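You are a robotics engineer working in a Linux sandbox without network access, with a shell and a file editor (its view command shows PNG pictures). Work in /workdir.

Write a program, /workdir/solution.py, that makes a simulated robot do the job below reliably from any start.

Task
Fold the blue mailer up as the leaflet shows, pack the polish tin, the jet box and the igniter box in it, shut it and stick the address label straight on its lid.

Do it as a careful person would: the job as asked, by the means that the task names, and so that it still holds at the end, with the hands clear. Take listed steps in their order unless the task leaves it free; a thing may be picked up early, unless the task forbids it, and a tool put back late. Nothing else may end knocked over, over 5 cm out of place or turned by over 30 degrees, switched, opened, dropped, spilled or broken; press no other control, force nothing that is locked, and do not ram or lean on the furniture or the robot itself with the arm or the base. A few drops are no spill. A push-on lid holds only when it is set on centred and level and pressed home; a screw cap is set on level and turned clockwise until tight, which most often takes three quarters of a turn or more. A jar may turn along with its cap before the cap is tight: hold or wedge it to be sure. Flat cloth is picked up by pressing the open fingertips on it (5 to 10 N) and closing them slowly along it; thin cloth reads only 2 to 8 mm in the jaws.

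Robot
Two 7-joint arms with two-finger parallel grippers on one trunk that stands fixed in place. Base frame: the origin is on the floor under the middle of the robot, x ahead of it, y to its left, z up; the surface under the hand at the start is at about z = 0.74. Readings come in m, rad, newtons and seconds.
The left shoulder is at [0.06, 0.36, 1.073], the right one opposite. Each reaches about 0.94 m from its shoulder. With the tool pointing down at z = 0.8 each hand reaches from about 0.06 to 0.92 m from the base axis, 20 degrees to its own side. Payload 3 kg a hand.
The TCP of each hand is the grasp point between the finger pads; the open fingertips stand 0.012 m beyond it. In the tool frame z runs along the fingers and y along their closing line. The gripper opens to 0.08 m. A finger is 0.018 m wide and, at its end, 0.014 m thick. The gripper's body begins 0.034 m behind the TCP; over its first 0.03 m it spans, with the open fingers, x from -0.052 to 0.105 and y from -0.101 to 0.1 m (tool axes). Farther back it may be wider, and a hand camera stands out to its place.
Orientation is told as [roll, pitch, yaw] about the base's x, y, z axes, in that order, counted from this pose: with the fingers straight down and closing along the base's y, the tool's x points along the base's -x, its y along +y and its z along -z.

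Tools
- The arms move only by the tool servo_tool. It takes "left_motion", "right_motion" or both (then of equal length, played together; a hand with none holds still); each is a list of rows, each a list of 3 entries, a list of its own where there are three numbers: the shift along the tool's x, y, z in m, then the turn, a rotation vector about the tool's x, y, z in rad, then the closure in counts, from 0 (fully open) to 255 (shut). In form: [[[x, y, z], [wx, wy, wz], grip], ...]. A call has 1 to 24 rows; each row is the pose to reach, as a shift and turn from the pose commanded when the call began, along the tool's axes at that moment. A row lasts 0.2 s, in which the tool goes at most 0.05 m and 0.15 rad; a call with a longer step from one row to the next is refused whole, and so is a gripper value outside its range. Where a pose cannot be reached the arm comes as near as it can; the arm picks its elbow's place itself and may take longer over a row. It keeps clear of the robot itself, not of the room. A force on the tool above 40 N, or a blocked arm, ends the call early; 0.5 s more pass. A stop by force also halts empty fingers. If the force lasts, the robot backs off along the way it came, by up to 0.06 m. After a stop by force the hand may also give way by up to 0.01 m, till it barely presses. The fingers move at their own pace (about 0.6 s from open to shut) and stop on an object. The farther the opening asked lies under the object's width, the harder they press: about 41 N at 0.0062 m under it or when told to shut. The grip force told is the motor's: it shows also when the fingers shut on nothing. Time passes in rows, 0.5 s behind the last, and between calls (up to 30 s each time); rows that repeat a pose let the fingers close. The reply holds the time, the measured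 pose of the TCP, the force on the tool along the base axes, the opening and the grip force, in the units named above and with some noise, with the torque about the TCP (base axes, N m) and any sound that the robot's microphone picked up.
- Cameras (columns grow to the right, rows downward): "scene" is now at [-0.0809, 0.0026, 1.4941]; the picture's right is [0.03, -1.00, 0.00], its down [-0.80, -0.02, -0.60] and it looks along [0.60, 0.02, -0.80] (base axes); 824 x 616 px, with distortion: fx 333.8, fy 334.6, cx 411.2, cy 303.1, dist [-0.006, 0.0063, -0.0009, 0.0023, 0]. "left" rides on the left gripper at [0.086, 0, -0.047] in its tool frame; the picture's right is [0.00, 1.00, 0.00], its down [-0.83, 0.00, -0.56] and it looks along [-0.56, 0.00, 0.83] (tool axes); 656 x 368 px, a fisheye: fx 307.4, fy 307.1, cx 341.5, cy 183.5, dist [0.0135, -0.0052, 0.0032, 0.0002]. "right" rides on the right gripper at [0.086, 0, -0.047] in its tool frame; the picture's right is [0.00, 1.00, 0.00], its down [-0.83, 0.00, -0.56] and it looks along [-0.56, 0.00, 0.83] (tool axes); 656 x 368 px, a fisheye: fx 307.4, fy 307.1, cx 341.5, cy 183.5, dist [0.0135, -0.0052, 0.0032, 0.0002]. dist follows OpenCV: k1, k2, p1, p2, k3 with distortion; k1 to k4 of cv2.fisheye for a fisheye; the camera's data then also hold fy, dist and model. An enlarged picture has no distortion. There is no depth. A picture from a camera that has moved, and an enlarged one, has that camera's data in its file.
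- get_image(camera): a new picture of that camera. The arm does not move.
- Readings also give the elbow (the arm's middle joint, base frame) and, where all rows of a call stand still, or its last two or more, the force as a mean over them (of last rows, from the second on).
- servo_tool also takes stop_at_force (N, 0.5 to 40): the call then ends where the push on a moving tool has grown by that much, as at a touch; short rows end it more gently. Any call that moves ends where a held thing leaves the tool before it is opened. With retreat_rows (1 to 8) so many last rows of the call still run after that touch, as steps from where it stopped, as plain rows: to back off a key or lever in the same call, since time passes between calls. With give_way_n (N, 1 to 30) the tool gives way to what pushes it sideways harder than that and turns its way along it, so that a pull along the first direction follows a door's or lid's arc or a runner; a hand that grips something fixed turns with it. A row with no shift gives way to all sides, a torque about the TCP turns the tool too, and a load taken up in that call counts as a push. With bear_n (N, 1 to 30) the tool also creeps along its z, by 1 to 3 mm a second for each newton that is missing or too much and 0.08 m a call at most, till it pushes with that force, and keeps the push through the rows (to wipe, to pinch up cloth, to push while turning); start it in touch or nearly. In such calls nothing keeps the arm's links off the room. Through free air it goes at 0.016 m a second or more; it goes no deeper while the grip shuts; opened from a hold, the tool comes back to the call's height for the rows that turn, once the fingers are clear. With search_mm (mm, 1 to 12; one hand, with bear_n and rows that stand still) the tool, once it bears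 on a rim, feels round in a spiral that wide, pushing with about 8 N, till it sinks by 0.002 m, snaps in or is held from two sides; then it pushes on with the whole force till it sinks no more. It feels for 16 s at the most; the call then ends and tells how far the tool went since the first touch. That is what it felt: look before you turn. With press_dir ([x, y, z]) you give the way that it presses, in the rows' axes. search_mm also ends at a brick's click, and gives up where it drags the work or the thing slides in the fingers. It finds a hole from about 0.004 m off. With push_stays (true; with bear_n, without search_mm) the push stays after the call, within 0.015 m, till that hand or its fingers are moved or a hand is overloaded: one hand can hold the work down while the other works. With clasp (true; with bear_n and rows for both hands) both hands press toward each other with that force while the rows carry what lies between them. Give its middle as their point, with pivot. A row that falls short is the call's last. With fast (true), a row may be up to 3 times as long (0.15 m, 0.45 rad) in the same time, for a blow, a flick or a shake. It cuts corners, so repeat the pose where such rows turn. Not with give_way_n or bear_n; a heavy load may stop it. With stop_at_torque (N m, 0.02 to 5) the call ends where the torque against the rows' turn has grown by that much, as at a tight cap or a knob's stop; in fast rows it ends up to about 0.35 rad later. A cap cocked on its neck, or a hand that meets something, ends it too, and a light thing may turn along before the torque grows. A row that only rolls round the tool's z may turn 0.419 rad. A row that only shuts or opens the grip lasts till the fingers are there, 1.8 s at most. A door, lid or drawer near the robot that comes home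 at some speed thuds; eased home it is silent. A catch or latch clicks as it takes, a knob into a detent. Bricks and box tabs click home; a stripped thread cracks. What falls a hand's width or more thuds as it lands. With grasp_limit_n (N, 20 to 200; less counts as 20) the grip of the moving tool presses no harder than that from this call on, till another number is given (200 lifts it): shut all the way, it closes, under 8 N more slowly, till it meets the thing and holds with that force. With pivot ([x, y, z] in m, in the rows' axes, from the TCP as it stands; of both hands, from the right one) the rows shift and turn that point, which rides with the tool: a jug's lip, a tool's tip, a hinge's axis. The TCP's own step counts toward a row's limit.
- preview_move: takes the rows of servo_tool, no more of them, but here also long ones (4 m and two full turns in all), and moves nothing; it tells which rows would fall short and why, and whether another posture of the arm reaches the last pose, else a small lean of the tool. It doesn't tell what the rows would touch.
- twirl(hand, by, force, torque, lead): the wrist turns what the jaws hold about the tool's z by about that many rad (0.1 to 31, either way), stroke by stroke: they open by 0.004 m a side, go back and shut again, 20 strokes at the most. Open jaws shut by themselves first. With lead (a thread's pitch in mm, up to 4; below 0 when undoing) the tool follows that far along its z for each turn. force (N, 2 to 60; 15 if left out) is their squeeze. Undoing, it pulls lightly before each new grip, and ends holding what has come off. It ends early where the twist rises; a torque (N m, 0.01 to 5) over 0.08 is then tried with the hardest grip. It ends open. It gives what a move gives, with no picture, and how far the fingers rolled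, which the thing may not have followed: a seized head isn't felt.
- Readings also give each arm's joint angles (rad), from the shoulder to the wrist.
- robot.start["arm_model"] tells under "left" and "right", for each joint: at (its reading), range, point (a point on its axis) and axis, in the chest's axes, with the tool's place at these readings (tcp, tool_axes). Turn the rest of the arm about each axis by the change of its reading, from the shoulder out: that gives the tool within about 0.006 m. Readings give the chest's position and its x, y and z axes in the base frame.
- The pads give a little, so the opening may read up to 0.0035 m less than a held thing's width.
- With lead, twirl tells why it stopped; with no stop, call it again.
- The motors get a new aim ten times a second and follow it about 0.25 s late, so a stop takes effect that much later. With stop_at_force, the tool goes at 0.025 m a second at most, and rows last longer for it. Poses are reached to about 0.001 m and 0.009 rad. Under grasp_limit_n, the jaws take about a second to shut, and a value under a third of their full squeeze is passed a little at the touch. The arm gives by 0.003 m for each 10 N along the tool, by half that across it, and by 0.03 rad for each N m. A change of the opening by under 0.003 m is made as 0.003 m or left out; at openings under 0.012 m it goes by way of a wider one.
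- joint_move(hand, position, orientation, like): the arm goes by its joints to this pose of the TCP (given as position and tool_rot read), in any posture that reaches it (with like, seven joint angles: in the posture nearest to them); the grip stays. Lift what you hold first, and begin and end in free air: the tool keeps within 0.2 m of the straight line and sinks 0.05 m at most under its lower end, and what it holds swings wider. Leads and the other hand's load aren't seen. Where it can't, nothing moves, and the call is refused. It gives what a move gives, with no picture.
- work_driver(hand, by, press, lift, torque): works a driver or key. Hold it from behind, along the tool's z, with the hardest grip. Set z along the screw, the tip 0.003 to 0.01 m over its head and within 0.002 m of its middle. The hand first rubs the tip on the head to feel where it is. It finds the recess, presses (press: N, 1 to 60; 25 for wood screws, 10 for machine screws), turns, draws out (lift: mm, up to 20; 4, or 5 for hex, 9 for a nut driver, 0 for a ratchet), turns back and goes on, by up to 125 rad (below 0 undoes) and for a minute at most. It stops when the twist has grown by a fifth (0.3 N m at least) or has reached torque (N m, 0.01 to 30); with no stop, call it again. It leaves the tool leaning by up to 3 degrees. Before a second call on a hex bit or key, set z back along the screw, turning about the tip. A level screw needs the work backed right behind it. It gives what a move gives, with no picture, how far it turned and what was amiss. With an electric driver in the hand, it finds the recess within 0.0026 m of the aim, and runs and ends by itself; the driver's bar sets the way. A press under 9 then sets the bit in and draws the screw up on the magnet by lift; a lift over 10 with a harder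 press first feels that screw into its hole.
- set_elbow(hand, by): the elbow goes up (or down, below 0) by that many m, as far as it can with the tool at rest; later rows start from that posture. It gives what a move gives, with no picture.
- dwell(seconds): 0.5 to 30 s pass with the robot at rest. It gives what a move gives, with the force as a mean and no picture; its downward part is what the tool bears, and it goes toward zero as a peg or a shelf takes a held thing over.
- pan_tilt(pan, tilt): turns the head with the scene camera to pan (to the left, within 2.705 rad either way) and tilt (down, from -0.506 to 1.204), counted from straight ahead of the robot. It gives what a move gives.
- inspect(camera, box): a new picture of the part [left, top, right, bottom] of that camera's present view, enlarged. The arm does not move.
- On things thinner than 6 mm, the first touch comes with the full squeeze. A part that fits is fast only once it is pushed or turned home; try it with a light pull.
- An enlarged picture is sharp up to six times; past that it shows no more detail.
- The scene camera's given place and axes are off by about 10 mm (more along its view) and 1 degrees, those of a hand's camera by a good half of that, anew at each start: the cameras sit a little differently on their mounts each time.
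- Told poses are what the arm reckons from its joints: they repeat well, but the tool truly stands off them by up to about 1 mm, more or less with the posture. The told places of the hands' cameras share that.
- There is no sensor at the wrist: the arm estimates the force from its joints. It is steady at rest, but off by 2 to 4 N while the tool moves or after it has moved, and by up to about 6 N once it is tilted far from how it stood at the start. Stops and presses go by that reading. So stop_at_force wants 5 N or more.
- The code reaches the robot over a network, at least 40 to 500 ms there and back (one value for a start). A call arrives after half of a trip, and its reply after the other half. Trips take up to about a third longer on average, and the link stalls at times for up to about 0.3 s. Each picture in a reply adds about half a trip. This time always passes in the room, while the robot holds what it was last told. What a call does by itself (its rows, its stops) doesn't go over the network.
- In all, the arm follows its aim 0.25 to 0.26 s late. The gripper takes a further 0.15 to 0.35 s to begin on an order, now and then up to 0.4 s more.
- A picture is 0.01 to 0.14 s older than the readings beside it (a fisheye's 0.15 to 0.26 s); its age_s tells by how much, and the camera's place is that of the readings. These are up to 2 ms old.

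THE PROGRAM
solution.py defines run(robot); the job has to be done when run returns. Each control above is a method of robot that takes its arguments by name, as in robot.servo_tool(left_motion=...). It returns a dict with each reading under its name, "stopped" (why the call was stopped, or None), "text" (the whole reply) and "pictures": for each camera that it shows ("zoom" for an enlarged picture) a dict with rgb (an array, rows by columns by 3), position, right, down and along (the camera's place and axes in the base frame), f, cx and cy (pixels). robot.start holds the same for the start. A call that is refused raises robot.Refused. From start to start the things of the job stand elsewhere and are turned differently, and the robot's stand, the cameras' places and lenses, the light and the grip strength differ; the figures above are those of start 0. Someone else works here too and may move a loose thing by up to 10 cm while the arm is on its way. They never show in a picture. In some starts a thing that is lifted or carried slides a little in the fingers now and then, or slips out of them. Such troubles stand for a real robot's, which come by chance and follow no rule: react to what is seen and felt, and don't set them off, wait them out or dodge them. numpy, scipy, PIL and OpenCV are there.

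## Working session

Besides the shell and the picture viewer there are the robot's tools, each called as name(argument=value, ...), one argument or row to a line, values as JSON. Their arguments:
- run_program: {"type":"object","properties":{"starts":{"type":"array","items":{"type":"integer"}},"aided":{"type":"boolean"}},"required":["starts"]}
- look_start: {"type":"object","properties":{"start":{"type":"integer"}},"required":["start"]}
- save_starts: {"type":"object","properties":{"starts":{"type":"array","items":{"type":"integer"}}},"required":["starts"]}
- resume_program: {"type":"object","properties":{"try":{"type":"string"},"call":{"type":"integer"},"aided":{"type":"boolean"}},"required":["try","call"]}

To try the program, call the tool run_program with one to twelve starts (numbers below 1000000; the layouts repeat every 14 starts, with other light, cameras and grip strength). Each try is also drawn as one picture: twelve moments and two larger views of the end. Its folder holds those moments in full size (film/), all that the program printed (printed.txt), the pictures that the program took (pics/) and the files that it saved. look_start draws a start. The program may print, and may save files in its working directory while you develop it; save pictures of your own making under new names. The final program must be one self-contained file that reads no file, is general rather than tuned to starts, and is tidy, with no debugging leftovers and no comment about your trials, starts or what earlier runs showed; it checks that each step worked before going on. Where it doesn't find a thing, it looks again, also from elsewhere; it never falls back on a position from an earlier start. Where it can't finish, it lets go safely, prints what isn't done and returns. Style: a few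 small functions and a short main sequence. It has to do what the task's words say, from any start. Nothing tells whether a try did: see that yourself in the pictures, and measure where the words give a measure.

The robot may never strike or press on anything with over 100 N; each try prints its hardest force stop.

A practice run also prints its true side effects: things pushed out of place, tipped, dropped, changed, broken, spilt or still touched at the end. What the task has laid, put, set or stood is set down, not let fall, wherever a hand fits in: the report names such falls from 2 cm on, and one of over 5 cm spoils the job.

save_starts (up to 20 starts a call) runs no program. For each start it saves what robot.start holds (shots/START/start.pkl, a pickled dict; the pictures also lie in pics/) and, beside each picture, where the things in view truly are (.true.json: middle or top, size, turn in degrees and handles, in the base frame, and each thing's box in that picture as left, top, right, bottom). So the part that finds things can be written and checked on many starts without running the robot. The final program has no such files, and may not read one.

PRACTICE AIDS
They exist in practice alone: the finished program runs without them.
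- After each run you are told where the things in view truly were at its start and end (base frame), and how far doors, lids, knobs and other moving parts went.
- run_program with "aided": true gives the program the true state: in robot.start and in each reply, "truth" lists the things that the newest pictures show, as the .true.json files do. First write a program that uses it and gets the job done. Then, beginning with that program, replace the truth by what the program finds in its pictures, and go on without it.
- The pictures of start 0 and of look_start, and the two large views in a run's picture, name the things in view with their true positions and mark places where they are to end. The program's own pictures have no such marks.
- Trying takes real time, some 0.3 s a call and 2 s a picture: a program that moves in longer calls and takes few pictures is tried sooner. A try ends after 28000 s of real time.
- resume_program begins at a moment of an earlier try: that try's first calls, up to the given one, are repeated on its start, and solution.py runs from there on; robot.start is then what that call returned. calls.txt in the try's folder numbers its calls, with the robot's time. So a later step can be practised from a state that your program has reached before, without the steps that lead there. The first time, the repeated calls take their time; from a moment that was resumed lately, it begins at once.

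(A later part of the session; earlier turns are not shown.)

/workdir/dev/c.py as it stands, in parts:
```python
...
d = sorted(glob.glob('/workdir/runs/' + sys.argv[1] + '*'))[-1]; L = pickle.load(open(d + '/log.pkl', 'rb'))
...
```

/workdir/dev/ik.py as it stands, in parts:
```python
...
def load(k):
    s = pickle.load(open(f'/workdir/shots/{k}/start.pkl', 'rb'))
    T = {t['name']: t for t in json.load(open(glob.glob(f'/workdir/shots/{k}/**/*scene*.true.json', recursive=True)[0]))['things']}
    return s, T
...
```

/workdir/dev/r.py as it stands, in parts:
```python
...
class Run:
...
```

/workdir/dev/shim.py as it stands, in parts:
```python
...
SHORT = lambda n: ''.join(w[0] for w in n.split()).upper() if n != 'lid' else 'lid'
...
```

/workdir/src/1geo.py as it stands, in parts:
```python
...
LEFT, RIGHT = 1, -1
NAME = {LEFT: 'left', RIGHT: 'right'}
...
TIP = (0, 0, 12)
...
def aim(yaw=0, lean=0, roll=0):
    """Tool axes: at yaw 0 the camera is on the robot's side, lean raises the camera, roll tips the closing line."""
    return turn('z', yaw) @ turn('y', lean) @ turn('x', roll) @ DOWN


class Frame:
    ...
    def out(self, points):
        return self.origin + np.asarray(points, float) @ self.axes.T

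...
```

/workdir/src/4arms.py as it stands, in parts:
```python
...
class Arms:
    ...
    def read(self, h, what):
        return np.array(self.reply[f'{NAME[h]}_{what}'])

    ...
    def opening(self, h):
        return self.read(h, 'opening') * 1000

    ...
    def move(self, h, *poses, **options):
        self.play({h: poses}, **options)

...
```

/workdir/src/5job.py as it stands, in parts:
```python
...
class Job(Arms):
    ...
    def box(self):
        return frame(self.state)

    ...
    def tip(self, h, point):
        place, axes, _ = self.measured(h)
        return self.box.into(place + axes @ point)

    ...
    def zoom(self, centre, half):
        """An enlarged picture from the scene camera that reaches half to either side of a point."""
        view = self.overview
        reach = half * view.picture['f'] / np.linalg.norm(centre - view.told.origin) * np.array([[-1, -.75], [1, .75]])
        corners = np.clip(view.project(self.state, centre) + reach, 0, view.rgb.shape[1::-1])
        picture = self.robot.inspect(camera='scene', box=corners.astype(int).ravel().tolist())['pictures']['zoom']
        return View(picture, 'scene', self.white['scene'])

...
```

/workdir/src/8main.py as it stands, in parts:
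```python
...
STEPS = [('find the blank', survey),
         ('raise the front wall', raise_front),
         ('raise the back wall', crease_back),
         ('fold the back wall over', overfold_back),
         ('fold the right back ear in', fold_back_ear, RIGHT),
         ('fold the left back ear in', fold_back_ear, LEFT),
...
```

```bash
cd /workdir; cat src/7*.py src/8*.py; cat dev/shim.py; cat build
```

```text
# ---------------------------------------------------------------- packing

LOOSE = {'x': 10, 'y': 10, 'z': 8, 'yaw': 10, 'pitch': 6, 'roll': 6}


def find(job, h, names):
    """Searches the table from the head, and for what is missed there with a hand's camera."""
    view, found = job.zoom(job.box.out((60, 0, 0)), 620), {}
    for name in names:
        state, _ = spot(job, name, view)
        state, score = spot(job, name, job.zoom(frame(state).origin, 170), state)
        for v in (300, 420, 120):
            if score < .45:
                state, score = spot(job, name, view_from_above(job, h, (40, h * v), 20, 400))
        require(score >= .45, f'the {name} is not in sight')
        found[name] = state
    return found


def grip_axes(name, items):
    """The tool's axes that keep the fingers off the other items, leaning out where the item lies near the shoulder."""
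    (_, length, width, _), centre = THINGS[name], frame(items[name]).origin
    others = np.vstack([outline(other, state) for other, state in items.items() if other != name] + [np.zeros(3)]) - centre

    def cost(yaw):
        clearance = (np.abs(others @ turn('z', yaw))[:, :2] - (9, width + 22)).max(1).min()
        return 20 * max(8 - clearance, 0) + abs(yaw + 30)
    yaw = (items[name]['yaw'] + 135) % 180 - 135 if length > width else min(range(-120, 60, 10), key=cost)
    out = (centre - (60, 360, 0)) * (1, 1, 0)
    lean = np.clip((345 - np.linalg.norm(out)) / 4, 0, 14)
    return Rotation.from_rotvec(np.cross(out, UP) / np.linalg.norm(out) * -np.radians(lean)).as_matrix() @ aim(yaw)


def approach(job, h, name, items):
    """Comes over an item and measures its place with two cameras, again if it turns out to lie elsewhere."""
    for _ in range(4):
        before, tool = frame(items[name]).origin, grip_axes(name, items)
        job.move(h, *[(before - 100 * tool[:, 2], tool, 2 * THINGS[name][2] + 18)] * 2)
        views = [job.picture(NAME[h]), job.zoom(before, 170)]
        state, score = max((spot(job, name, view, items[name]) for view in views), key=lambda found: found[1])
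        require(score > .4, f'the {name} is gone')
        items[name] = fit(THINGS[name][0], views, state, LOOSE, (10, 6, 4, 3, 3))
        if np.linalg.norm(frame(items[name]).origin - before) < 20:
            return
    raise Trouble(f'the {name} does not lie still')


def pick(job, h, name):
    items = find(job, h, [item for item in ITEMS if item in job.loose])
    approach(job, h, name, items)
    tool, place = grip_axes(name, items), frame(items[name]).out((0, 0, -8.5)) - 1.5 * UP
    at = lambda z: (place + z * UP - tool @ TIP, tool, None)
    job.move(h, at(60), at(21))
    job.move(h, at(0), step=10)
    job.grip(h, 2 * THINGS[name][2] - 1.3, name)
    job.move(h, at(20), at(job.state['z'] + 85 - place[2]), step=30)


def pack(job, name, h=LEFT):
    width, (v, roll) = THINGS[name][2], ITEMS[name]
    tool, low = aim(0, 0, roll), 16 if roll else 21.5
    pick(job, h, name)
    job.move(h, job.at((-5, 200, 88), aim(0)), step=30)
    require(job.holds(h, 2 * width - 1.3), f'the {name} slipped out')
    job.confirm()
    job.move(h, job.at((0, v, 88), aim(0)), job.at((0, v, 76), tool), job.at((0, v, low + 10), tool), step=30)
    job.move(h, job.at((0, v, low), tool), step=3)
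    job.jaws(h, 2 * width + 7)
    job.move(h, job.at((0, v, 50), tool), job.at((0, v, 90), aim(0)), *[job.at((-10, v, 150), aim(0))] * 2, step=25)
    state, score = spot(job, name, job.picture(NAME[h]), job.placed(*job.box.out((0, v, 20))))
    job.move(h, job.at((-20, 220, 190), aim(0)))
    job.look()
    require(score > .4 and (np.abs(job.box.into(frame(state).origin)[:2]) < (45, 75)).all(), f'the {name} is not in the mailer')
    job.loose.remove(name)


# ---------------------------------------------------------------- shutting

def on_wing(job, h, u, gap, out=0):
    return job.at((u, h * (63 + out), 146), aim(-90 * h, -72), gap=gap)


def squeeze_wing(job, h):
    """Sweeps a wing of the upright lid round with one finger and squeezes it flat against the lid."""
    tool = aim(-90 * h, -72)

    def at(a, by=(0, 0, 0)):
        card = (61.5, h * 87, 146) + np.interp(a, [0, 90, 140], [42, 40, 36]) * np.array([-sin(a), h * cos(a), 0])
        return job.at(behind(card, (-cos(a), -h * sin(a), 0), tool) + by, tool, finger(-h, 50), 50)
    job.move(h, job.at((70, h * 250, 210), aim(-90 * h, -30), gap=50), at(-12, (0, h * 50, 35)), at(-12))
    job.move(h, *[at(a) for a in range(-6, 141, 8)], step=10)
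    job.move(h, *[on_wing(job, h, max(48.3 + gap * .233, 63 - gap / 2), gap) for gap in (44, 38, 32, 26, 20, 14, 14, 8, 8, 8)], step=6)
    job.move(h, *[on_wing(job, h, 61.5, 0)] * 4)
    require(job.holds(h, 5.5), f'the {NAME[h]} wing is not folded flat')


def free_wing(job, h, lid=0):
    at = lambda gap, out=0: job.box.carry(tipped(job, lid), on_wing(job, h, (66 if gap < 14 else 69) - gap / 2, gap, out))
    job.move(h, *[at(gap) for gap in (12, 12, 20, 28, 36, 44, 50, 50)], at(50, 45), step=8)
    job.shift(h, job.box.axes @ (0, h * 45, 70))
    job.move(h, job.at((40, h * 260, 230), aim(-80 * h, -30)))


def fold_wing(job, h):
    grip_flap(job, -h)
    squeeze_wing(job, h)
    free_wing(job, h)
    drop_flap(job, -h)
    check_hinge(job, f'{NAME[h]} wing', 98, 85)


def tipped(job, lid):
    return job.box.turned((61.5, 0, 64.5), 'y', -lid)


def apex(lid):
    return np.array([61.5 - 119.6 * sin(lid), 0, 64.5 + 119.6 * cos(lid)])


def astride_lid(job, h, lid, flap):
    """The pose with one fingertip on the lid and one on the tuck flap, which holds both at these angles."""
    near, far, card = np.tan(np.radians(180 - lid - flap)), np.tan(np.radians(lid)), 1.5 / cos(lid) + 1.5
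    gap = min(40 * (near + far) + card, 78)
    depth = (gap - card) / (near + far)
    return job.at(apex(lid) + (gap / 2 - 1.5 - depth * near, h * 10, -depth), aim(-90 * h, -5), gap=gap)


def fold_tuck(job, h, lid):
    tool = aim(-90 * h, -5)

    def at(a, by=(0, 0, 0)):
        card = apex(lid) + (-45 * sin(a), h * 10, 45 * cos(a))
        return job.at(behind(card, (-cos(a), 0, -sin(a)), tool) + by, tool, finger(-h, 60), 60)
    job.move(h, at(lid - 10, (10, 0, 50)), at(lid - 10))
    job.move(h, *[at(a) for a in range(lid, lid + 101, 10)], astride_lid(job, h, lid, 110), step=10)


def shut(job, h=LEFT, lid=30):
    """One hand folds the second wing and tips the lid by it, the other folds the tuck flap and steers it in."""
    grip_flap(job, h)
    squeeze_wing(job, -h)
    drop_flap(job, h)
    held = job.goal[-h]
    job.move(-h, *[job.box.carry(tipped(job, a), held) for a in range(5, lid + 1, 5)], step=10)
    fold_tuck(job, h, lid)
    free_wing(job, -h, lid)
    angles = (35, 40, 45, 50, 54, 58, 61, 64, 67, 70, 73, 76, 80, 84, 87)
    job.move(h, *[astride_lid(job, h, a, np.interp(a, [64, 72, 87], [110, 101, 88])) for a in angles], step=4)
    job.shift(h, -9 * UP, step=1.5)
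    height = job.tip(h, TIP)[2]
    job.shift(h, 50 * UP, step=10)
    job.state.update({f'{NAME[-h]} wing': 100, 'tuck flap': 89})
    check_hinge(job, 'lid', 91, 65)
    require(height < 69, 'the lid did not go home')
    job.state['lid'] = 91


# ---------------------------------------------------------------- labelling

PINCH = turn('y', -40) @ aim(-90, 62)


def measure_label(job, h):
    """The label's frame, as two cameras see it."""
    state = find(job, h, ['label'])['label']
    job.move(h, *[(frame(state).origin + 130 * UP, aim(20, 10), 30)] * 2)
    views = [job.zoom(frame(state).origin, 130), job.picture(NAME[h])]
    state = fit(LABEL, views, state, {'x': 10, 'y': 10, 'z': 4, 'yaw': 6}, (12, 8, 6, 4, 3, 3))
    require(all(support(LABEL, view, state) > .4 for view in views), 'the views of the label do not agree')
    return frame(state)


def on_label(label, u, z, gap):
    return label.pose((u, -16, z), PINCH, (0, -gap / 2, 2), gap)


def peel_label(job, h):
    """Lifts the label's free end with the lower finger, pinches it and peels it off."""
    label = measure_label(job, h)
    require(np.linalg.norm(job.box.into(label.origin)[:2]) > 110, 'the label is no longer on its feeder')
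    at = lambda u, z, gap: on_label(label, u, z, gap)
    job.move(h, label.pose((-20, -20, 135), aim(0, 0, 50)), at(-76, 70, 30), at(-70, 15, 30))
    job.move(h, at(-52, -4, 30), step=8)
    job.move(h, at(-45, 0, 30), at(-43, 10, 30), at(-38, 22, 30), step=4)
    job.move(h, *[at(-38, 22, gap) for gap in (24, 18, 12, 6, 0, 0, 0, 0)])
    job.move(h, at(-28, 45, 0), at(-22, 70, 0), at(-22, 110, 0), step=8)


def lay_label(job, h, label):
    """Lays the hanging label down far end first; the other hand pins that end before the jaws let go."""
    at = lambda u, z, gap=0: on_label(label, u, z, gap)
    tool = aim(90 * h, -25)
    pin = lambda v, z: label.pose((34, -h * v, z), tool, lowest(tool), 0)
    job.move(h, at(-4, 110))
    job.move(h, at(-4, 80), step=10)
    job.move(h, at(-4, 74), at(-14, 63), at(-24, 50), at(-32, 35), step=3)
    job.move(-h, pin(200, 150), pin(90, 90), pin(12, 30))
    job.move(-h, pin(12, 4), step=8)
    job.move(-h, pin(12, -2), step=1.5)
    job.move(h, at(-36, 26), *[at(-36, 26, gap) for gap in (6, 12, 18, 24, 24, 24)], at(-46, 24, 24), at(-62, 24, 24), step=3)
    job.shift(h, label.axes @ (-25, -60, 70))
    job.shift(h, label.axes @ (60, -110, 50))
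    job.shift(-h, 30 * UP)


def dab_label(job, h, label):
    at = lambda u, z: label.pose((u, 0, z), aim(0), gap=30)
    job.move(h, at(40, 25))
    for u in range(40, -41, -16):
        job.move(h, at(u, 6), at(u, 1))
        job.move(h, at(u, -6 + u / 40), step=2)
        job.move(h, at(u, 6))
    job.move(h, at(-40, 60))


def stick_label(job, h=RIGHT):
    peel_label(job, h)
    label = Frame(job.box.out((0, -20, 66)), job.box.axes)
    lay_label(job, h, label)
    dab_label(job, -h, label)
    job.look()
    seen = measure_label(job, h)
    job.park()
    require((np.abs(job.box.into(seen.origin) - (0, -20, 65)) < (13, 20, 6)).all(), 'the label is not in its place on the shut lid')
    require(abs(seen.axes[:, 0] @ job.box.axes[:, 1]) < sin(5), 'the label is not straight')


# ---------------------------------------------------------------- the job

STEPS = [('find the blank', survey),
         ('raise the front wall', raise_front),
         ('raise the back wall', crease_back),
         ('fold the back wall over', overfold_back),
         ('fold the right back ear in', fold_back_ear, RIGHT),
         ('fold the left back ear in', fold_back_ear, LEFT),
         ('fold the front wall over', overfold_front),
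         ('fold the left front ear in', fold_front_ear, LEFT),
         ('fold the right front ear in', fold_front_ear, RIGHT),
         ('fold the left side wall', fold_side, LEFT),
         ('fold the right side wall', fold_side, RIGHT),
         ('set the mailer clear of the items', move_box, LEFT, ROOM_PACK, 90),
         *[(f'pack the {name}', pack, name) for name in ITEMS],
         ('set the mailer clear of the label feeder', move_box, LEFT, ROOM_SHUT),
         ('fold the left wing in', fold_wing, LEFT),
         ('shut the lid', shut),
         ('stick the label on', stick_label)]


def let_go(job):
    """Sets down an item that a hand holds, opens the jaws a little and lifts both hands clear."""
    for h in sorted(NAME, key=lambda h: -job.goal[h][0][2]):
        with contextlib.suppress(Trouble, job.robot.Refused):
            if job.gap[h] == 0 and job.opening(h) > 20:
                job.shift(h, (TABLE + 15 - job.goal[h][0][2]) * UP, step=5, stop_at_force=8)
            job.jaws(h, min(job.opening(h) + 10, 80))
            job.let_off(h, (0, h * 5, 20))
            job.shift(h, (0, h * 30, max(TABLE + 270 - job.goal[h][0][2], 1)))
            job.park(h)


def attempt(job, step, *args):
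    """Does a step, and after trouble lets go, looks again and repeats it."""
    for again in range(3):
        try:
            if again and step is not survey:
                job.look()
            step(job, *args)
            return True
        except (Trouble, job.robot.Refused) as trouble:
            print('Trouble:', trouble)
            let_go(job)
    return False


def run(robot):
    job = Job(robot)
    for i, (_, *step) in enumerate(STEPS):
        if not attempt(job, *step):
            print('Not done:', ', '.join(text for text, *_ in STEPS[i:]))
            return
    print('The mailer is folded, packed, shut and labelled.')


# ======== development shim
import pickle, sys, time
LOG = {'calls': [], 'looks': [], 'steps': []}
SHORT = lambda n: ''.join(w[0] for w in n.split()).upper() if n != 'lid' else 'lid'
class Spy:
    def __init__(s, robot):
        s.r, s.n, s.truth, s.start, s.Refused = robot, (RESUME or {}).get('call', 0), {}, robot.start, robot.Refused
    def __getattr__(s, name):
        def call(**o):
            r = getattr(s.r, name)(**o); s.n += 1; f = sys._getframe(1); where = []
            while f and f.f_code.co_name not in ('attempt', 'run'):
                if f.f_code.co_name not in ('send', 'play', 'move', 'shift', 'jaws', 'grip', '<listcomp>', '<lambda>', 'picture', 'zoom'): where.append(f'{f.f_code.co_name}:{f.f_lineno}')
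                f = f.f_back
            if r.get('truth') and r.get('pictures'): s.truth = {t['name'].replace('blue mailer ', '').replace('lid wing', 'wing').replace('outer ', ''): t for t in r['truth']}
            more = [m for m in r['text'].split('head pan')[-1].split('\n')[1:] if 'stops so far' not in m and m.strip()] if name == 'servo_tool' else []
            if r.get('stopped'): print('  STOP', s.n, where[:2], r['stopped'][:75])
            elif more and 'click' not in more[0]: print('  NOTE', s.n, where[:2], ' | '.join(more)[:200])
            LOG['calls'].append(dict(n=s.n, name=name, where=where, box=dict(JOB[0].state) if JOB else {}, options={k: v for k, v in o.items() if 'motion' not in k}, hands=[k[0] for k in o if 'motion' in k], more=more, rows={k: v for k, v in o.items() if 'motion' in k}, goal=JOB and dict(JOB[0].goal), tail=r['text'][-400:],
                                     truth=s.truth if r.get('pictures') else None, **{k: v for k, v in r.items() if k not in ('pictures', 'text', 'truth')}))
            return r
        return call
JOB, LAST = [], [0]
def versus(job):
    T, s = job.robot.truth, job.state; m = T.get('blue mailer'); now = np.array([s['x'], s['y'], s['yaw']]); out = '(%.0f %.0f %.0f)' % tuple(now) if (abs(now - LAST[0]) > (5, 5, 2)).any() else ''; LAST[0] = now
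    e = m and np.array([s['x'] - m['centre'][0] * 1000, s['y'] - m['centre'][1] * 1000, s['z'] - 740, s['yaw'] - m['yaw'] - 90])
    if m and (abs(e) > (1.7, 1.7, 1, .8)).any(): out += ' ERR %.1f %.1f z%.1f y%.1f' % tuple(e)
    return out + ' ' + ' '.join('%s=%.0f/%.0f' % (SHORT(n), s.get(n, 0), t['now']) for n, t in T.items() if 'now' in t and abs(s.get(n, 0) - t['now']) > 3.5)
_look = Job.look
def look(job, hinges={}):
    before = dict(job.state); _look(job, hinges); T = job.robot.truth
    LOG['looks'].append(dict(n=job.robot.n, before=before, hinges=dict(hinges), after=dict(job.state), truth=T, white=dict(job.white)))
    print('', versus(job), *['%s%.0f' % (SHORT(n), job.state[n]) for n in hinges], end=';')
    if ASSIST and 'blue mailer' in T:
        m = T['blue mailer']; true = dict(x=m['centre'][0] * 1000, y=m['centre'][1] * 1000, yaw=m['yaw'] + 90)
        if max(abs(true[k] - job.state[k]) * w for k, w in (('x', 1), ('y', 1), ('yaw', 2))) > 3: job.state.update(true); print('  ASSISTED')
        job.state.update({n: T[n]['now'] if n in T else a for n, a in hinges.items()})
Job.look = look
_send = Arms.send
def send(job, paths, options):
    try: return _send(job, paths, options)
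    except Trouble as e:
        if 'short' in str(e):
            for h, path in paths.items():
                print('  SHORT', job.robot.n, LOG['calls'][-1]['where'][:2], NAME[h], 'at', job.box.into(job.measured(h)[0]).round(), 'for', job.box.into(path[-1][0]).round(), job.read(h, 'joint angles').round(2), job.reply['text'].split('head pan')[-1].split('\n', 1)[-1][:300])
                job.goal[h] = job.measured(h); near = int(np.argmin([np.linalg.norm(p[0] - job.goal[h][0]) for p in path]))
                print('   ', job.robot.preview_move(**{f'{NAME[h]}_motion': job.rows(h, path[near:])})['text'][:330])
        raise
Arms.send = send
_attempt = attempt
def attempt(job, step, *args):
    i = [tuple(s[1:]) == (step, *args) for s in STEPS].index(True)
    if RESUME and i < RESUME['step'] or i > UPTO: return True
    if not JOB:
        JOB.append(job)
        if RESUME:
            job.loose, job.clutter = RESUME['loose'], np.array(RESUME['clutter'])
            job.state, job.white, job.gap = RESUME['state'], {k: np.array(v) for k, v in RESUME['white'].items()}, RESUME['gap']
            job.overview = View({**{k: np.array(v) if isinstance(v, list) else v for k, v in RESUME['overview'].items()}, 'rgb': np.zeros((616, 824, 3))}, 'scene')
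    LOG['steps'].append(dict(step=i, call=job.robot.n, state=dict(job.state), white=dict(job.white), gap=dict(job.gap), loose=list(job.loose), clutter=None if job.clutter is None else job.clutter.round(), overview=job.overview and {k: v for k, v in job.overview.picture.items() if k != 'rgb'}))
    print('\n' * (i % 6 == 0) + ' #%d@%d' % (i, job.robot.n), end=''); first = len(LOG['calls'])
    if TRIES == 1:
        try: step(job, *args); ok = True
        except (Trouble, job.robot.Refused) as e: print('Trouble:', e); ok = False; job.zoom(job.box.out((40, 0, 40)), 310); print('  at', versus(job))
    else: ok = _attempt(job, step, *args)
    if step is survey: print('', versus(job), end='')
    F = [(np.linalg.norm(c[n + '_force']), c['n'], c['where'][0]) for c in LOG['calls'][first:] for n in NAME.values() if n + '_force' in c]
    if F and max(F)[0] > 31: print(' force %.0f at %d %s' % max(F))
    return ok
_run = run
def run(robot):
    try: _run(Spy(robot))
    finally: pickle.dump(LOG, open('log.pkl', 'wb'))
def probe(job, tag, *spots):
    T = {}
    for at in spots: job.zoom(job.box.out(at), 125); T.update(job.robot.truth)
    m = T.get('blue mailer'); B = job.box
    print('   ', tag, m and '%s y%.0f' % (B.into(np.array(m['centre']) * 1000).round(), m['yaw'] + 90 - job.state['yaw']) or '', *['%s=%.1f' % (SHORT(n), t['now']) for n, t in sorted(T.items()) if abs(t.get('now', 0)) > 1.5],
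          *['%s%s z%.1f' % (NAME[h][0], (job.read(h, 'force') @ B.axes).round(), job.tip(h, TIP)[2]) for h in NAME])
_measure_label = measure_label
def measure_label(job, h):
    F = _measure_label(job, h); t = job.robot.truth.get('address label'); yaw = np.degrees(np.arctan2(F.axes[1, 0], F.axes[0, 0]))
    print(' label', job.box.into(F.origin).round(), round(yaw - job.state['yaw'], 1), t and ['err', (F.origin - np.array(t['centre']) * 1000).round(1).tolist(), round(yaw - 90 - t['yaw'], 1)], end=''); return F
#!/usr/bin/env python3
"""build [final] [assist] [tries] [upto=N] [resume=RUN:STEP] -> solution.py"""
import sys, glob, pickle, py_compile, numpy as np
a = dict((x.split('=') + [1])[:2] for x in sys.argv[1:])
s = ''.join(open(f).read() for f in sorted(glob.glob('/workdir/src/*.py')))
def plain(v): return {k: plain(x) for k, x in v.items()} if isinstance(v, dict) else v.tolist() if isinstance(v, (np.ndarray, np.generic)) else v
if 'final' not in a:
    R = None
    if 'resume' in a:
        d, k = a['resume'].split(':'); d = glob.glob(f'/workdir/runs/{d}*')[0]
        R = plain([x for x in pickle.load(open(d + '/log.pkl', 'rb'))['steps'] if x['step'] == int(k)][0]); print('resume', d.split('/')[-1], 'call', R['call'])
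    s += f"\nASSIST, TRIES, UPTO, RESUME = {'assist' in a}, {3 if 'tries' in a else 1}, {a.get('upto', 99)}, {R!r}\n" + open('/workdir/dev/shim.py').read()
    if 'extra' in a: s += open(a['extra']).read()
open('/workdir/solution.py', 'w').write(s); py_compile.compile('/workdir/solution.py', doraise=True)
```

```bash
cd /workdir; ls runs | tail -15; cat dev/w.py; cat dev/c.py; cat dev/r.py; cat dev/sub.py
```

```text
084_start8
085_start26
086_start26
087_start26
088_start26
089_start26
090_start15
090_start18
090_start20
090_start22
091_start22
092_start15
092_start18
092_start20
092_start22
"""w.py RUNS : roll_wall traces"""
import sys; exec(open('/workdir/dev/r.py').read())
for pat in sys.argv[1:]:
  for d in sorted(glob.glob('/workdir/runs/' + pat + '*')):
    R = Run(d.split('/')[-1]); last = -9
    for n in R.calls('roll_wall', 'servo_tool'):
        c = R.C[n]; k = 'left' if 'l' in c['hands'] else 'right'; B = frame(c['box']); h = 1 if k == 'left' else -1
        p = B.into(np.array(c[k + '_position']) * 1000 + Rotation.from_euler('xyz', c[k + '_tool_rot']).as_matrix() @ DOWN @ TIP); F = np.array(c[k + '_force']) @ B.axes
        if n > last + 1: print('\n' + d[-11:], n, k[0], end=' ')
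        last = n
        if p[2] < 60: print('[v%.0f z%.0f o%.1f F%.0f%s]' % (h * p[1], p[2], c[k + '_opening'] * 1000, F[2], ' C' * str(c['more']).count('click') + ' STOP' * bool(c['stopped'])), end='')
"""c.py RUN first last : calls in the mailer's frame"""
import sys; exec(open('/workdir/dev/v.py').read()); np.set_printoptions(precision=1, suppress=True, linewidth=200)
d = sorted(glob.glob('/workdir/runs/' + sys.argv[1] + '*'))[-1]; L = pickle.load(open(d + '/log.pkl', 'rb'))
for c in L['calls']:
    if (sys.argv[2].isdigit() and int(sys.argv[2]) <= c['n'] <= int(sys.argv[3]) or any(sys.argv[2] in w for w in c['where'])) and c['hands'] and c['name'] == 'servo_tool':
        B = frame(c['box']); o = []
        for n in ('left', 'right'):
            R = Rotation.from_euler('xyz', c[n + '_tool_rot']).as_matrix() @ DOWN; F = np.array(c[n + '_force']) @ B.axes
            if n[0] in c['hands'] or np.linalg.norm(F) > 6: o.append('%s %s F%s o%.1f' % (n[0].upper() if n[0] in c['hands'] else n[0], B.into(np.array(c[n + '_position']) * 1000 + R @ TIP), F.round(), c[n + '_opening'] * 1000))
        print(c['n'], c['where'][0], *o, *c['more'][:1] if not c['stopped'] else ['STOP'])
"""helpers for logged runs"""
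import pickle, glob, json, sys, os
for f in sorted(glob.glob('/workdir/src/*.py')): exec(compile(open(f).read(), f, 'exec'))
exec(open('/workdir/dev/v.py').read().split('\n', 2)[2]); np.set_printoptions(precision=2, suppress=True, linewidth=200)
class Run:
    def __init__(s, pat):
        s.d = sorted(glob.glob('/workdir/runs/' + pat + '*'))[-1]; s.L = pickle.load(open(s.d + '/log.pkl', 'rb')); s.C = {c['n']: c for c in s.L['calls']}
        s.files = sorted(glob.glob(s.d + '/pics/*.png'), key=lambda f: int(os.path.basename(f).split('_')[0]))
        s.pc = [c['n'] for c in s.L['calls'] if c['name'] in ('get_image', 'inspect')]; s.files = s.files[-len(s.pc):]
        s.white = s.L['steps'][-1]['white']
    def view(s, n):
        f = s.files[s.pc.index(n)]; p = json.load(open(f[:-3] + 'json')); p['rgb'] = cv2.imread(f)[..., ::-1]; cam = f.split('_')[-1][:-4].replace('zoom', 'scene')
        return View(p, cam, np.array(s.white[cam]))
    def calls(s, name, kind=None): return [n for n, c in s.C.items() if any(name in w for w in c['where']) and (kind is None or c['name'] == kind)]
    def job(s, n):
        j = Job.__new__(Job); j.state = dict(s.C[n]['box']); j.white = s.white; j.zoom = lambda *a: s.view(n); return j
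def sub(f,*pairs):
    f=__import__('glob').glob('/workdir/'+f+'*')[0]; s=open(f).read()
    for a,b in zip(pairs[::2],pairs[1::2]):
        assert s.count(a)==1,(f,s.count(a),a); s=s.replace(a,b)
    open(f,'w').write(s)
```

```bash
cd /workdir; python3 dev/w.py 089 090 091 092; sed -n 120,150p dev/fold.py
```

```text
089_start26 163 l [v86 z28 o30.5 F2][v92 z27 o19.5 F10][v92 z27 o19.2 F28][v93 z27 o16.3 F26][v93 z24 o16.5 F28][v93 z23 o16.8 F29][v93 z24 o15.0 F-0][v94 z22 o15.2 F10][v98 z22 o9.0 F6][v97 z20 o13.0 F14 C C][v96 z20 o13.0 F23]
089_start26 204 r [v86 z29 o30.2 F2][v92 z29 o18.5 F12][v92 z28 o18.5 F28][v94 z29 o15.2 F23][v93 z23 o16.3 F20][v93 z22 o16.5 F23][v93 z26 o16.3 F4][v93 z25 o16.3 F12][v98 z24 o9.0 F12][v96 z20 o13.0 F14 C C][v95 z20 o13.0 F19]
090_start15 163 l [v86 z28 o29.9 F2][v91 z29 o17.0 F12][v91 z28 o16.8 F26][v96 z26 o9.2 F19 C C][v96 z19 o13.1 F13][v96 z19 o13.1 F20]
090_start15 199 r [v86 z28 o29.9 F0][v92 z29 o18.2 F13][v92 z28 o18.2 F30][v97 z24 o9.2 F17 C C][v97 z19 o13.1 F13][v96 z19 o13.1 F21]
090_start18 163 l [v86 z28 o29.8 F2][v91 z27 o17.7 F11][v91 z27 o17.4 F26][v97 z25 o9.0 F20 C C][v97 z19 o13.0 F13][v97 z19 o13.0 F20]
090_start18 199 r [v87 z29 o30.4 F4][v92 z29 o17.4 F12][v92 z28 o17.4 F27][v97 z26 o9.0 F22 C C][v96 z19 o13.0 F12][v95 z19 o13.0 F19]
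092_start15 183 l [v86 z28 o30.6 F4][v92 z28 o17.0 F13][v92 z27 o16.8 F26][v97 z25 o9.2 F20 C C][v97 z19 o13.1 F15][v96 z19 o13.1 F23]
092_start15 220 r [v85 z28 o29.9 F1][v92 z27 o17.9 F12][v91 z27 o17.7 F27][v97 z22 o9.2 F13 C C][v96 z19 o13.1 F14][v95 z19 o13.1 F21]
092_start18 171 l [v86 z28 o30.1 F1][v92 z29 o16.7 F12][v92 z27 o16.7 F23][v97 z26 o9.0 F17][v97 z19 o13.0 F13 C C][v97 z19 o13.0 F21]
092_start18 196 r [v86 z30 o30.4 F5][v91 z30 o16.7 F10][v91 z28 o16.7 F23][v96 z27 o9.0 F21][v94 z19 o13.0 F11 C C][v94 z19 o13.0 F18]
092_start20 171 l [v86 z28 o29.6 F2][v91 z28 o17.7 F12][v91 z28 o17.7 F28][v93 z28 o14.1 F24][v94 z22 o14.3 F1 STOP]
092_start22 169 l [v86 z27 o30.6 F2][v92 z26 o20.5 F10][v92 z26 o20.3 F25][v93 z27 o18.2 F24][v93 z26 o18.2 F29][v92 z24 o18.6 F31][v93 z23 o15.6 F3][v93 z23 o15.6 F13][v97 z22 o9.1 F9][v96 z21 o13.1 F19 C C][v95 z21 o13.1 F27]
092_start22 211 r [v85 z27 o29.8 F1][v91 z27 o19.6 F8][v91 z27 o19.6 F26][v93 z27 o17.3 F22][v93 z25 o17.7 F24][v92 z23 o18.1 F26][v93 z24 o16.3 F2][v93 z23 o16.3 F12][v98 z23 o9.1 F12][v96 z20 o13.1 F15 C C][v96 z20 o13.1 F23]    g.move(h, *[squeeze(gap) for gap in (20, 28, 36, 44, 52, 60, 70, 80, 80)], squeeze(80, -77, 30), squeeze(80, -80, 90), step=15); expect(**{side + 'FE': 88, 'FW': 83})
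def leave(g, h): g.let_off(h, [0, 0, 20]); g.shift(h, [0, 0, 110])
def take_flap(g, M, h, rest):
    """Set the lid upright by its tuck flap, grip that and press the mailer on the table with it."""
    push_lid(g, M, h, rest, 86); R = aim(-90 * h, -25)
    at = lambda gap: (*M.pose((61.5 - max(gap / 2 - 4, 0), h * 48, 207), R), gap)
    g.move(h, at(80), at(60), at(40), at(24), at(12), at(12), at(0), step=6); g.jaws(h, 0); expect(BW=90)
    g.shift(h, [0, 0, -3.5]); show(g, M, 'flap')
def side_wall(g, M, h, tilt=13, u=-25):
    side = NAME[h][0].upper(); held = g.goal[-h]; expect(**{side + 'OW': None})
    def tilted(a): return M.tilted(-h * 98, h * a)
    def rising(a, N=M): return N.pose(swing((u, h * 98.3), (0, h), np.interp(a, [0, 45, 90], [131.7, 133, 131]), a) + [0, 0, 1.5], aim(0, 0, -h * np.interp(a, [0, 90], [30, 15])), (0, -h * 14, 0))
    def folding(a):
        R = aim(0, 0, -h * np.interp(a, [90, 150, 200, 240], [15, 8, 8, 0])); push = np.array([0, -h * sind(a), cosd(a)])
        p = swing((u, h * (98.3 if a <= 180 else 91.5)), (0, h), np.interp(a, [90, 180, 181, 270], [54, 48, 41, 38]), a) + [0, 0, 64.6] - push * (1.5 + np.abs(push @ R[:, :2]) @ (9, 7))
        gap = max(97 - h * p[1], 0)
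        return (*M.pose(p, R, (0, -h * (gap / 2 + 7), 12)), gap)
    def straddle(gap, z=27): return (*M.pose((u, h * (100.5 - gap / 2), z), aim(0)), gap)
    see = lambda tag: (show(g, M, tag), look(g, M, '  ', [(-20, h * 20, 40)]))
    g.move(-h, *[M.carry(tilted(a), held) for a in range(0, tilt + 1)][1::4], M.carry(tilted(tilt), held))
    N = tilted(tilt); p, R = rising(-7, N)
    g.move(h, (p + M.axes @ [0, h * 30, 110], R), (p + M.axes @ [0, h * 22, 0], R), (p, R), gap=0)
    g.move(h, *[rising(a, N) for a in range(-4, 25, 4)], step=8)
    steps = np.linspace(0, 1, 6)[1:]
    g.play({h: [rising(24 + 26 * k, tilted(tilt * (1 - k))) for k in steps], -h: [M.carry(tilted(tilt * (1 - k)), held) for k in steps]})
    g.move(h, *[rising(a) for a in range(55, 91, 5)], step=10)
    g.move(h, *[folding(a) for a in range(100, 241, 10)], straddle(30), step=10); see('deep')
    for z in (16.5, 18.5, 15):
        g.move(h, *[straddle(gap, 26) for gap in (22, 18, 14, 14, 14)], straddle(14, 23), step=10); g.clicks = 0
        g.move(h, straddle(14, z), step=1.5); see('loaded')
        g.move(h, *[straddle(0, z)] * 5); see('shut')
```

```bash
cd /workdir; python3 - <<'E'
import re
s=open('build').read()
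if 'call=' not in s:
    s=s.replace("print('resume', d.split","""
        if 'call' in a:
            L = pickle.load(open(d + '/log.pkl', 'rb')); c = [c for c in L['calls'] if c['n'] == int(a['call'])][0]
            R.update(call=c['n'], state=plain(c['box']), gap={h: round(80 - c['rows'][n + '_motion'][-1][2] * 80 / 255, 1) if n + '_motion' in c['rows'] else 0 for h, n in ((1, 'left'), (-1, 'right'))})
        print('resume', d.split""").replace("[0]); \n","[0])\n").replace('[resume=RUN:STEP]','[resume=RUN:STEP [call=N]]')
    open('build','w').write(s)
E
cat build; python3 dev/c.py 092_start22 160 180; python3 - <<'E'
exec(open('/workdir/dev/r.py').read())
R=Run('092_start22')
for n in (186,187,188,189,190,191,192):
    c=R.C[n]
    if c['truth']: print(n,{k:v.get('now') for k,v in c['truth'].items()})
print(R.C[170]['tail'])
print([ (n,round(R.C[n]['left_grip_force'],1),round(R.C[n]['left_opening']*1000,1)) for n in range(168,181)])
E
```

```text
#!/usr/bin/env python3
"""build [final] [assist] [tries] [upto=N] [resume=RUN:STEP [call=N]] -> solution.py"""
import sys, glob, pickle, py_compile, numpy as np
a = dict((x.split('=') + [1])[:2] for x in sys.argv[1:])
s = ''.join(open(f).read() for f in sorted(glob.glob('/workdir/src/*.py')))
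def plain(v): return {k: plain(x) for k, x in v.items()} if isinstance(v, dict) else v.tolist() if isinstance(v, (np.ndarray, np.generic)) else v
if 'final' not in a:
    R = None
    if 'resume' in a:
        d, k = a['resume'].split(':'); d = glob.glob(f'/workdir/runs/{d}*')[0]
        R = plain([x for x in pickle.load(open(d + '/log.pkl', 'rb'))['steps'] if x['step'] == int(k)][0])
        if 'call' in a:
            L = pickle.load(open(d + '/log.pkl', 'rb')); c = [c for c in L['calls'] if c['n'] == int(a['call'])][0]
            R.update(call=c['n'], state=plain(c['box']), gap={h: round(80 - c['rows'][n + '_motion'][-1][2] * 80 / 255, 1) if n + '_motion' in c['rows'] else 0 for h, n in ((1, 'left'), (-1, 'right'))})
        print('resume', d.split('/')[-1], 'call', R['call'])
    s += f"\nASSIST, TRIES, UPTO, RESUME = {'assist' in a}, {3 if 'tries' in a else 1}, {a.get('upto', 99)}, {R!r}\n" + open('/workdir/dev/shim.py').read()
    if 'extra' in a: s += open(a['extra']).read()
open('/workdir/solution.py', 'w').write(s); py_compile.compile('/workdir/solution.py', doraise=True)
160 clamp_flap:736 l [  4.8 197.    3.9] F[-5.  2. 23.] o80.0 R [ 61.1 -47.9 207.1] F[-2.  1. -0.] o2.7
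161 clamp_flap:737 l [  4.8 197.    3.9] F[-4.  2. 23.] o80.0 R [ 62.  -47.7 207.2] F[-1.  2.  5.] o2.7
162 let_off:402 L [  4.3 197.2  16.8] F[-0. -0.  1.] o80.0 r [ 62.7 -47.9 207. ] F[-1.  0.  7.] o2.7
163 leave:573 L [  4.9 196.9 126.5] F[-1. -2. -1.] o80.0 r [ 62.7 -47.9 207. ] F[-2.  0.  8.] o2.7
164 lift_side:771 R [ 62.  -94.2 212.7] F[-1.  1.  6.] o2.7
165 lift_side:772 L [-25.5 234.   43.5] F[ 1. -1. -0.] o0.0 r [ 62.1 -94.8 212.8] F[-2.  1.  6.] o2.7
166 lift_side:773 L [-24.5 209.4 109.5] F[-1. -0. -0.] o0.0 r [ 62.2 -95.3 212.8] F[-2. -1.  6.] o2.7
167 lift_side:775 L [-24.8 191.7  86.8] F[ 0. -1.  1.] o0.0 R [ 62.5 -48.7 206.7] F[-2. -5.  6.] o2.7
168 lift_side:776 L [-25.  108.7 116.5] F[ 1. -1. -0.] o0.0 r [ 62.5 -48.6 206.7] F[-2. -4.  6.] o2.7
169 roll_wall:788 L [-25.2  85.7  26.6] F[ 1. -1.  2.] o30.6 r [ 62.3 -47.7 206.5] F[-2. -2.  6.] o2.7
170 roll_wall:791 L [-24.6  92.1  26.4] F[-3. -1. 10.] o20.5 r [ 62.  -46.6 207. ] F[-2.  1.  6.] o2.7
171 roll_wall:792 L [-24.6  91.8  26.4] F[-8.  1. 25.] o20.3
172 roll_wall:793 L [-24.5  93.3  26.6] F[ -5. -12.  24.] o18.2 r [ 61.8 -46.6 206.9] F[-2.  2.  6.] o2.7
173 roll_wall:794 L [-24.6  92.6  26.3] F[-7.  2. 29.] o18.2
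174 roll_wall:795 L [-24.1  92.3  23.8] F[-6.  4. 31.] o18.6
175 roll_wall:791 L [-25.5  93.4  23.1] F[-1. -0.  3.] o15.6
176 roll_wall:792 L [-25.4  93.2  22.7] F[-2.  2. 13.] o15.6
177 roll_wall:793 L [-24.3  97.4  22.3] F[-0. -5.  9.] o9.1
178 roll_wall:794 L [-23.9  95.7  20.7] F[-4.  7. 19.] o13.1 heard: click, click
179 roll_wall:795 L [-23.8  95.5  20.7] F[-8. 11. 27.] o13.1
180 roll_wall:798 L [-44.3 199.6 149.5] F[-1. -3.  1.] o40.3 r [ 62.4 -48.5 206.7] F[-2. -2.  6.] o2.7
187 {'blue mailer': None, 'polish tin': None, 'inside': None, 'jet box': None, 'igniter box': None, 'address label': None, 'right wing': 0.4, 'label feeder': None, 'tuck flap': -0.9, 'right inner wall': 0.8, 'right wall top': -0.3, 'right front ear': 89.8, 'right back ear': 88.9, 'spares board': None, 'lid': 0.8, 'right wall': 0.3}
188 {'blue mailer': None, 'polish tin': None, 'inside': None, 'jet box': None, 'igniter box': None, 'address label': None, 'right wing': 0.4, 'label feeder': None, 'tuck flap': -0.9, 'right inner wall': 0.8, 'right wall top': -0.3, 'right front ear': 89.8, 'right back ear': 88.9, 'spares board': None, 'lid': 0.8, 'right wall': 0.3}
190 {'blue mailer': None, 'polish tin': None, 'inside': None, 'jet box': None, 'igniter box': None, 'address label': None, 'left wing': 0.1, 'tuck flap': -0.9, 'left wall top': 89.7, 'lid': 0.8, 'right wing': 0.4, 'left wall': 89.6, 'left back ear': 89.5, 'left inner wall': 89.7, 'left front ear': 89.5, 'label feeder': None}
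_moment: [-0.06, -0.39, -0.25]
right_opening: 0.0027
right_grip_force: 25.6
right_joint angles: [0.6, 0.003, -0.262, 2.431, 0.702, 0.661, -1.754]
right_elbow: [0.1391, -0.3321, 1.3892]
left joints allow a turn about the tool's z of: [5.061, -2.094]
chest position: [-0.0005, 0.0001, 1.0732]
chest axes: [[1.0, 0.0, 0.0003], [0.0, 1.0, -0.0001], [-0.0003, 0.0001, 1.0]]
head pan, tilt: [-0.112, 0.979]
[(168, 20.6, 0.0), (169, 1.9, 30.6), (170, 20.6, 20.5), (171, 19.8, 20.3), (172, 23.9, 18.2), (173, 15.7, 18.2), (174, 17.2, 18.6), (175, 4.7, 15.6), (176, 5.0, 15.6), (177, 25.5, 9.1), (178, 0.1, 13.1), (179, 0.2, 13.1), (180, 0.1, 40.3)]
```

```bash
cd /workdir; cat > dev/x1.py <<'E'
def pw(job, h, tag):
    T = {}
    for at in ((-20, h * 90, 50), (-20, h * 40, 30)): job.zoom(job.box.out(at), 110); T.update(job.robot.truth)
    print('\n  ', tag, 'o%.1f g%.0f' % (job.opening(h), job.read(h, 'grip_force')), job.tip(h, TIP).round(1), (job.read(h, 'force') @ job.box.axes).round(), 'clicks', job.clicks, *['%s=%.1f' % (SHORT(n), t['now']) for n, t in sorted(T.items()) if 'now' in t and (NAME[h] in n and 'wing' not in n or n in ('front wall', 'back wall'))], end='')
def exp(job, h, u=-25):
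    astride = lambda gap, z, v=100.5: job.at((u, h * (v - gap / 2), z), aim(0), gap=gap)
    pw(job, h, 'start')
    job.move(h, *[astride(gap, 27) for gap in (26, 22, 22, 22, 22)]); pw(job, h, '22')
    job.move(h, *[astride(gap, 27) for gap in (18, 18, 18, 18)]); pw(job, h, '18')
    job.move(h, *[astride(gap, 27) for gap in (0,) * 6]); pw(job, h, '0')
    job.move(h, astride(0, 31), step=1); pw(job, h, 'up')
    job.move(h, astride(0, 35), step=1); pw(job, h, 'up')
STEPS[9] = ('x', exp, LEFT)
E
./build resume=092_start22:9 call=169 upto=9 extra=dev/x1.py
```

```text
resume 092_start22 call 169
```

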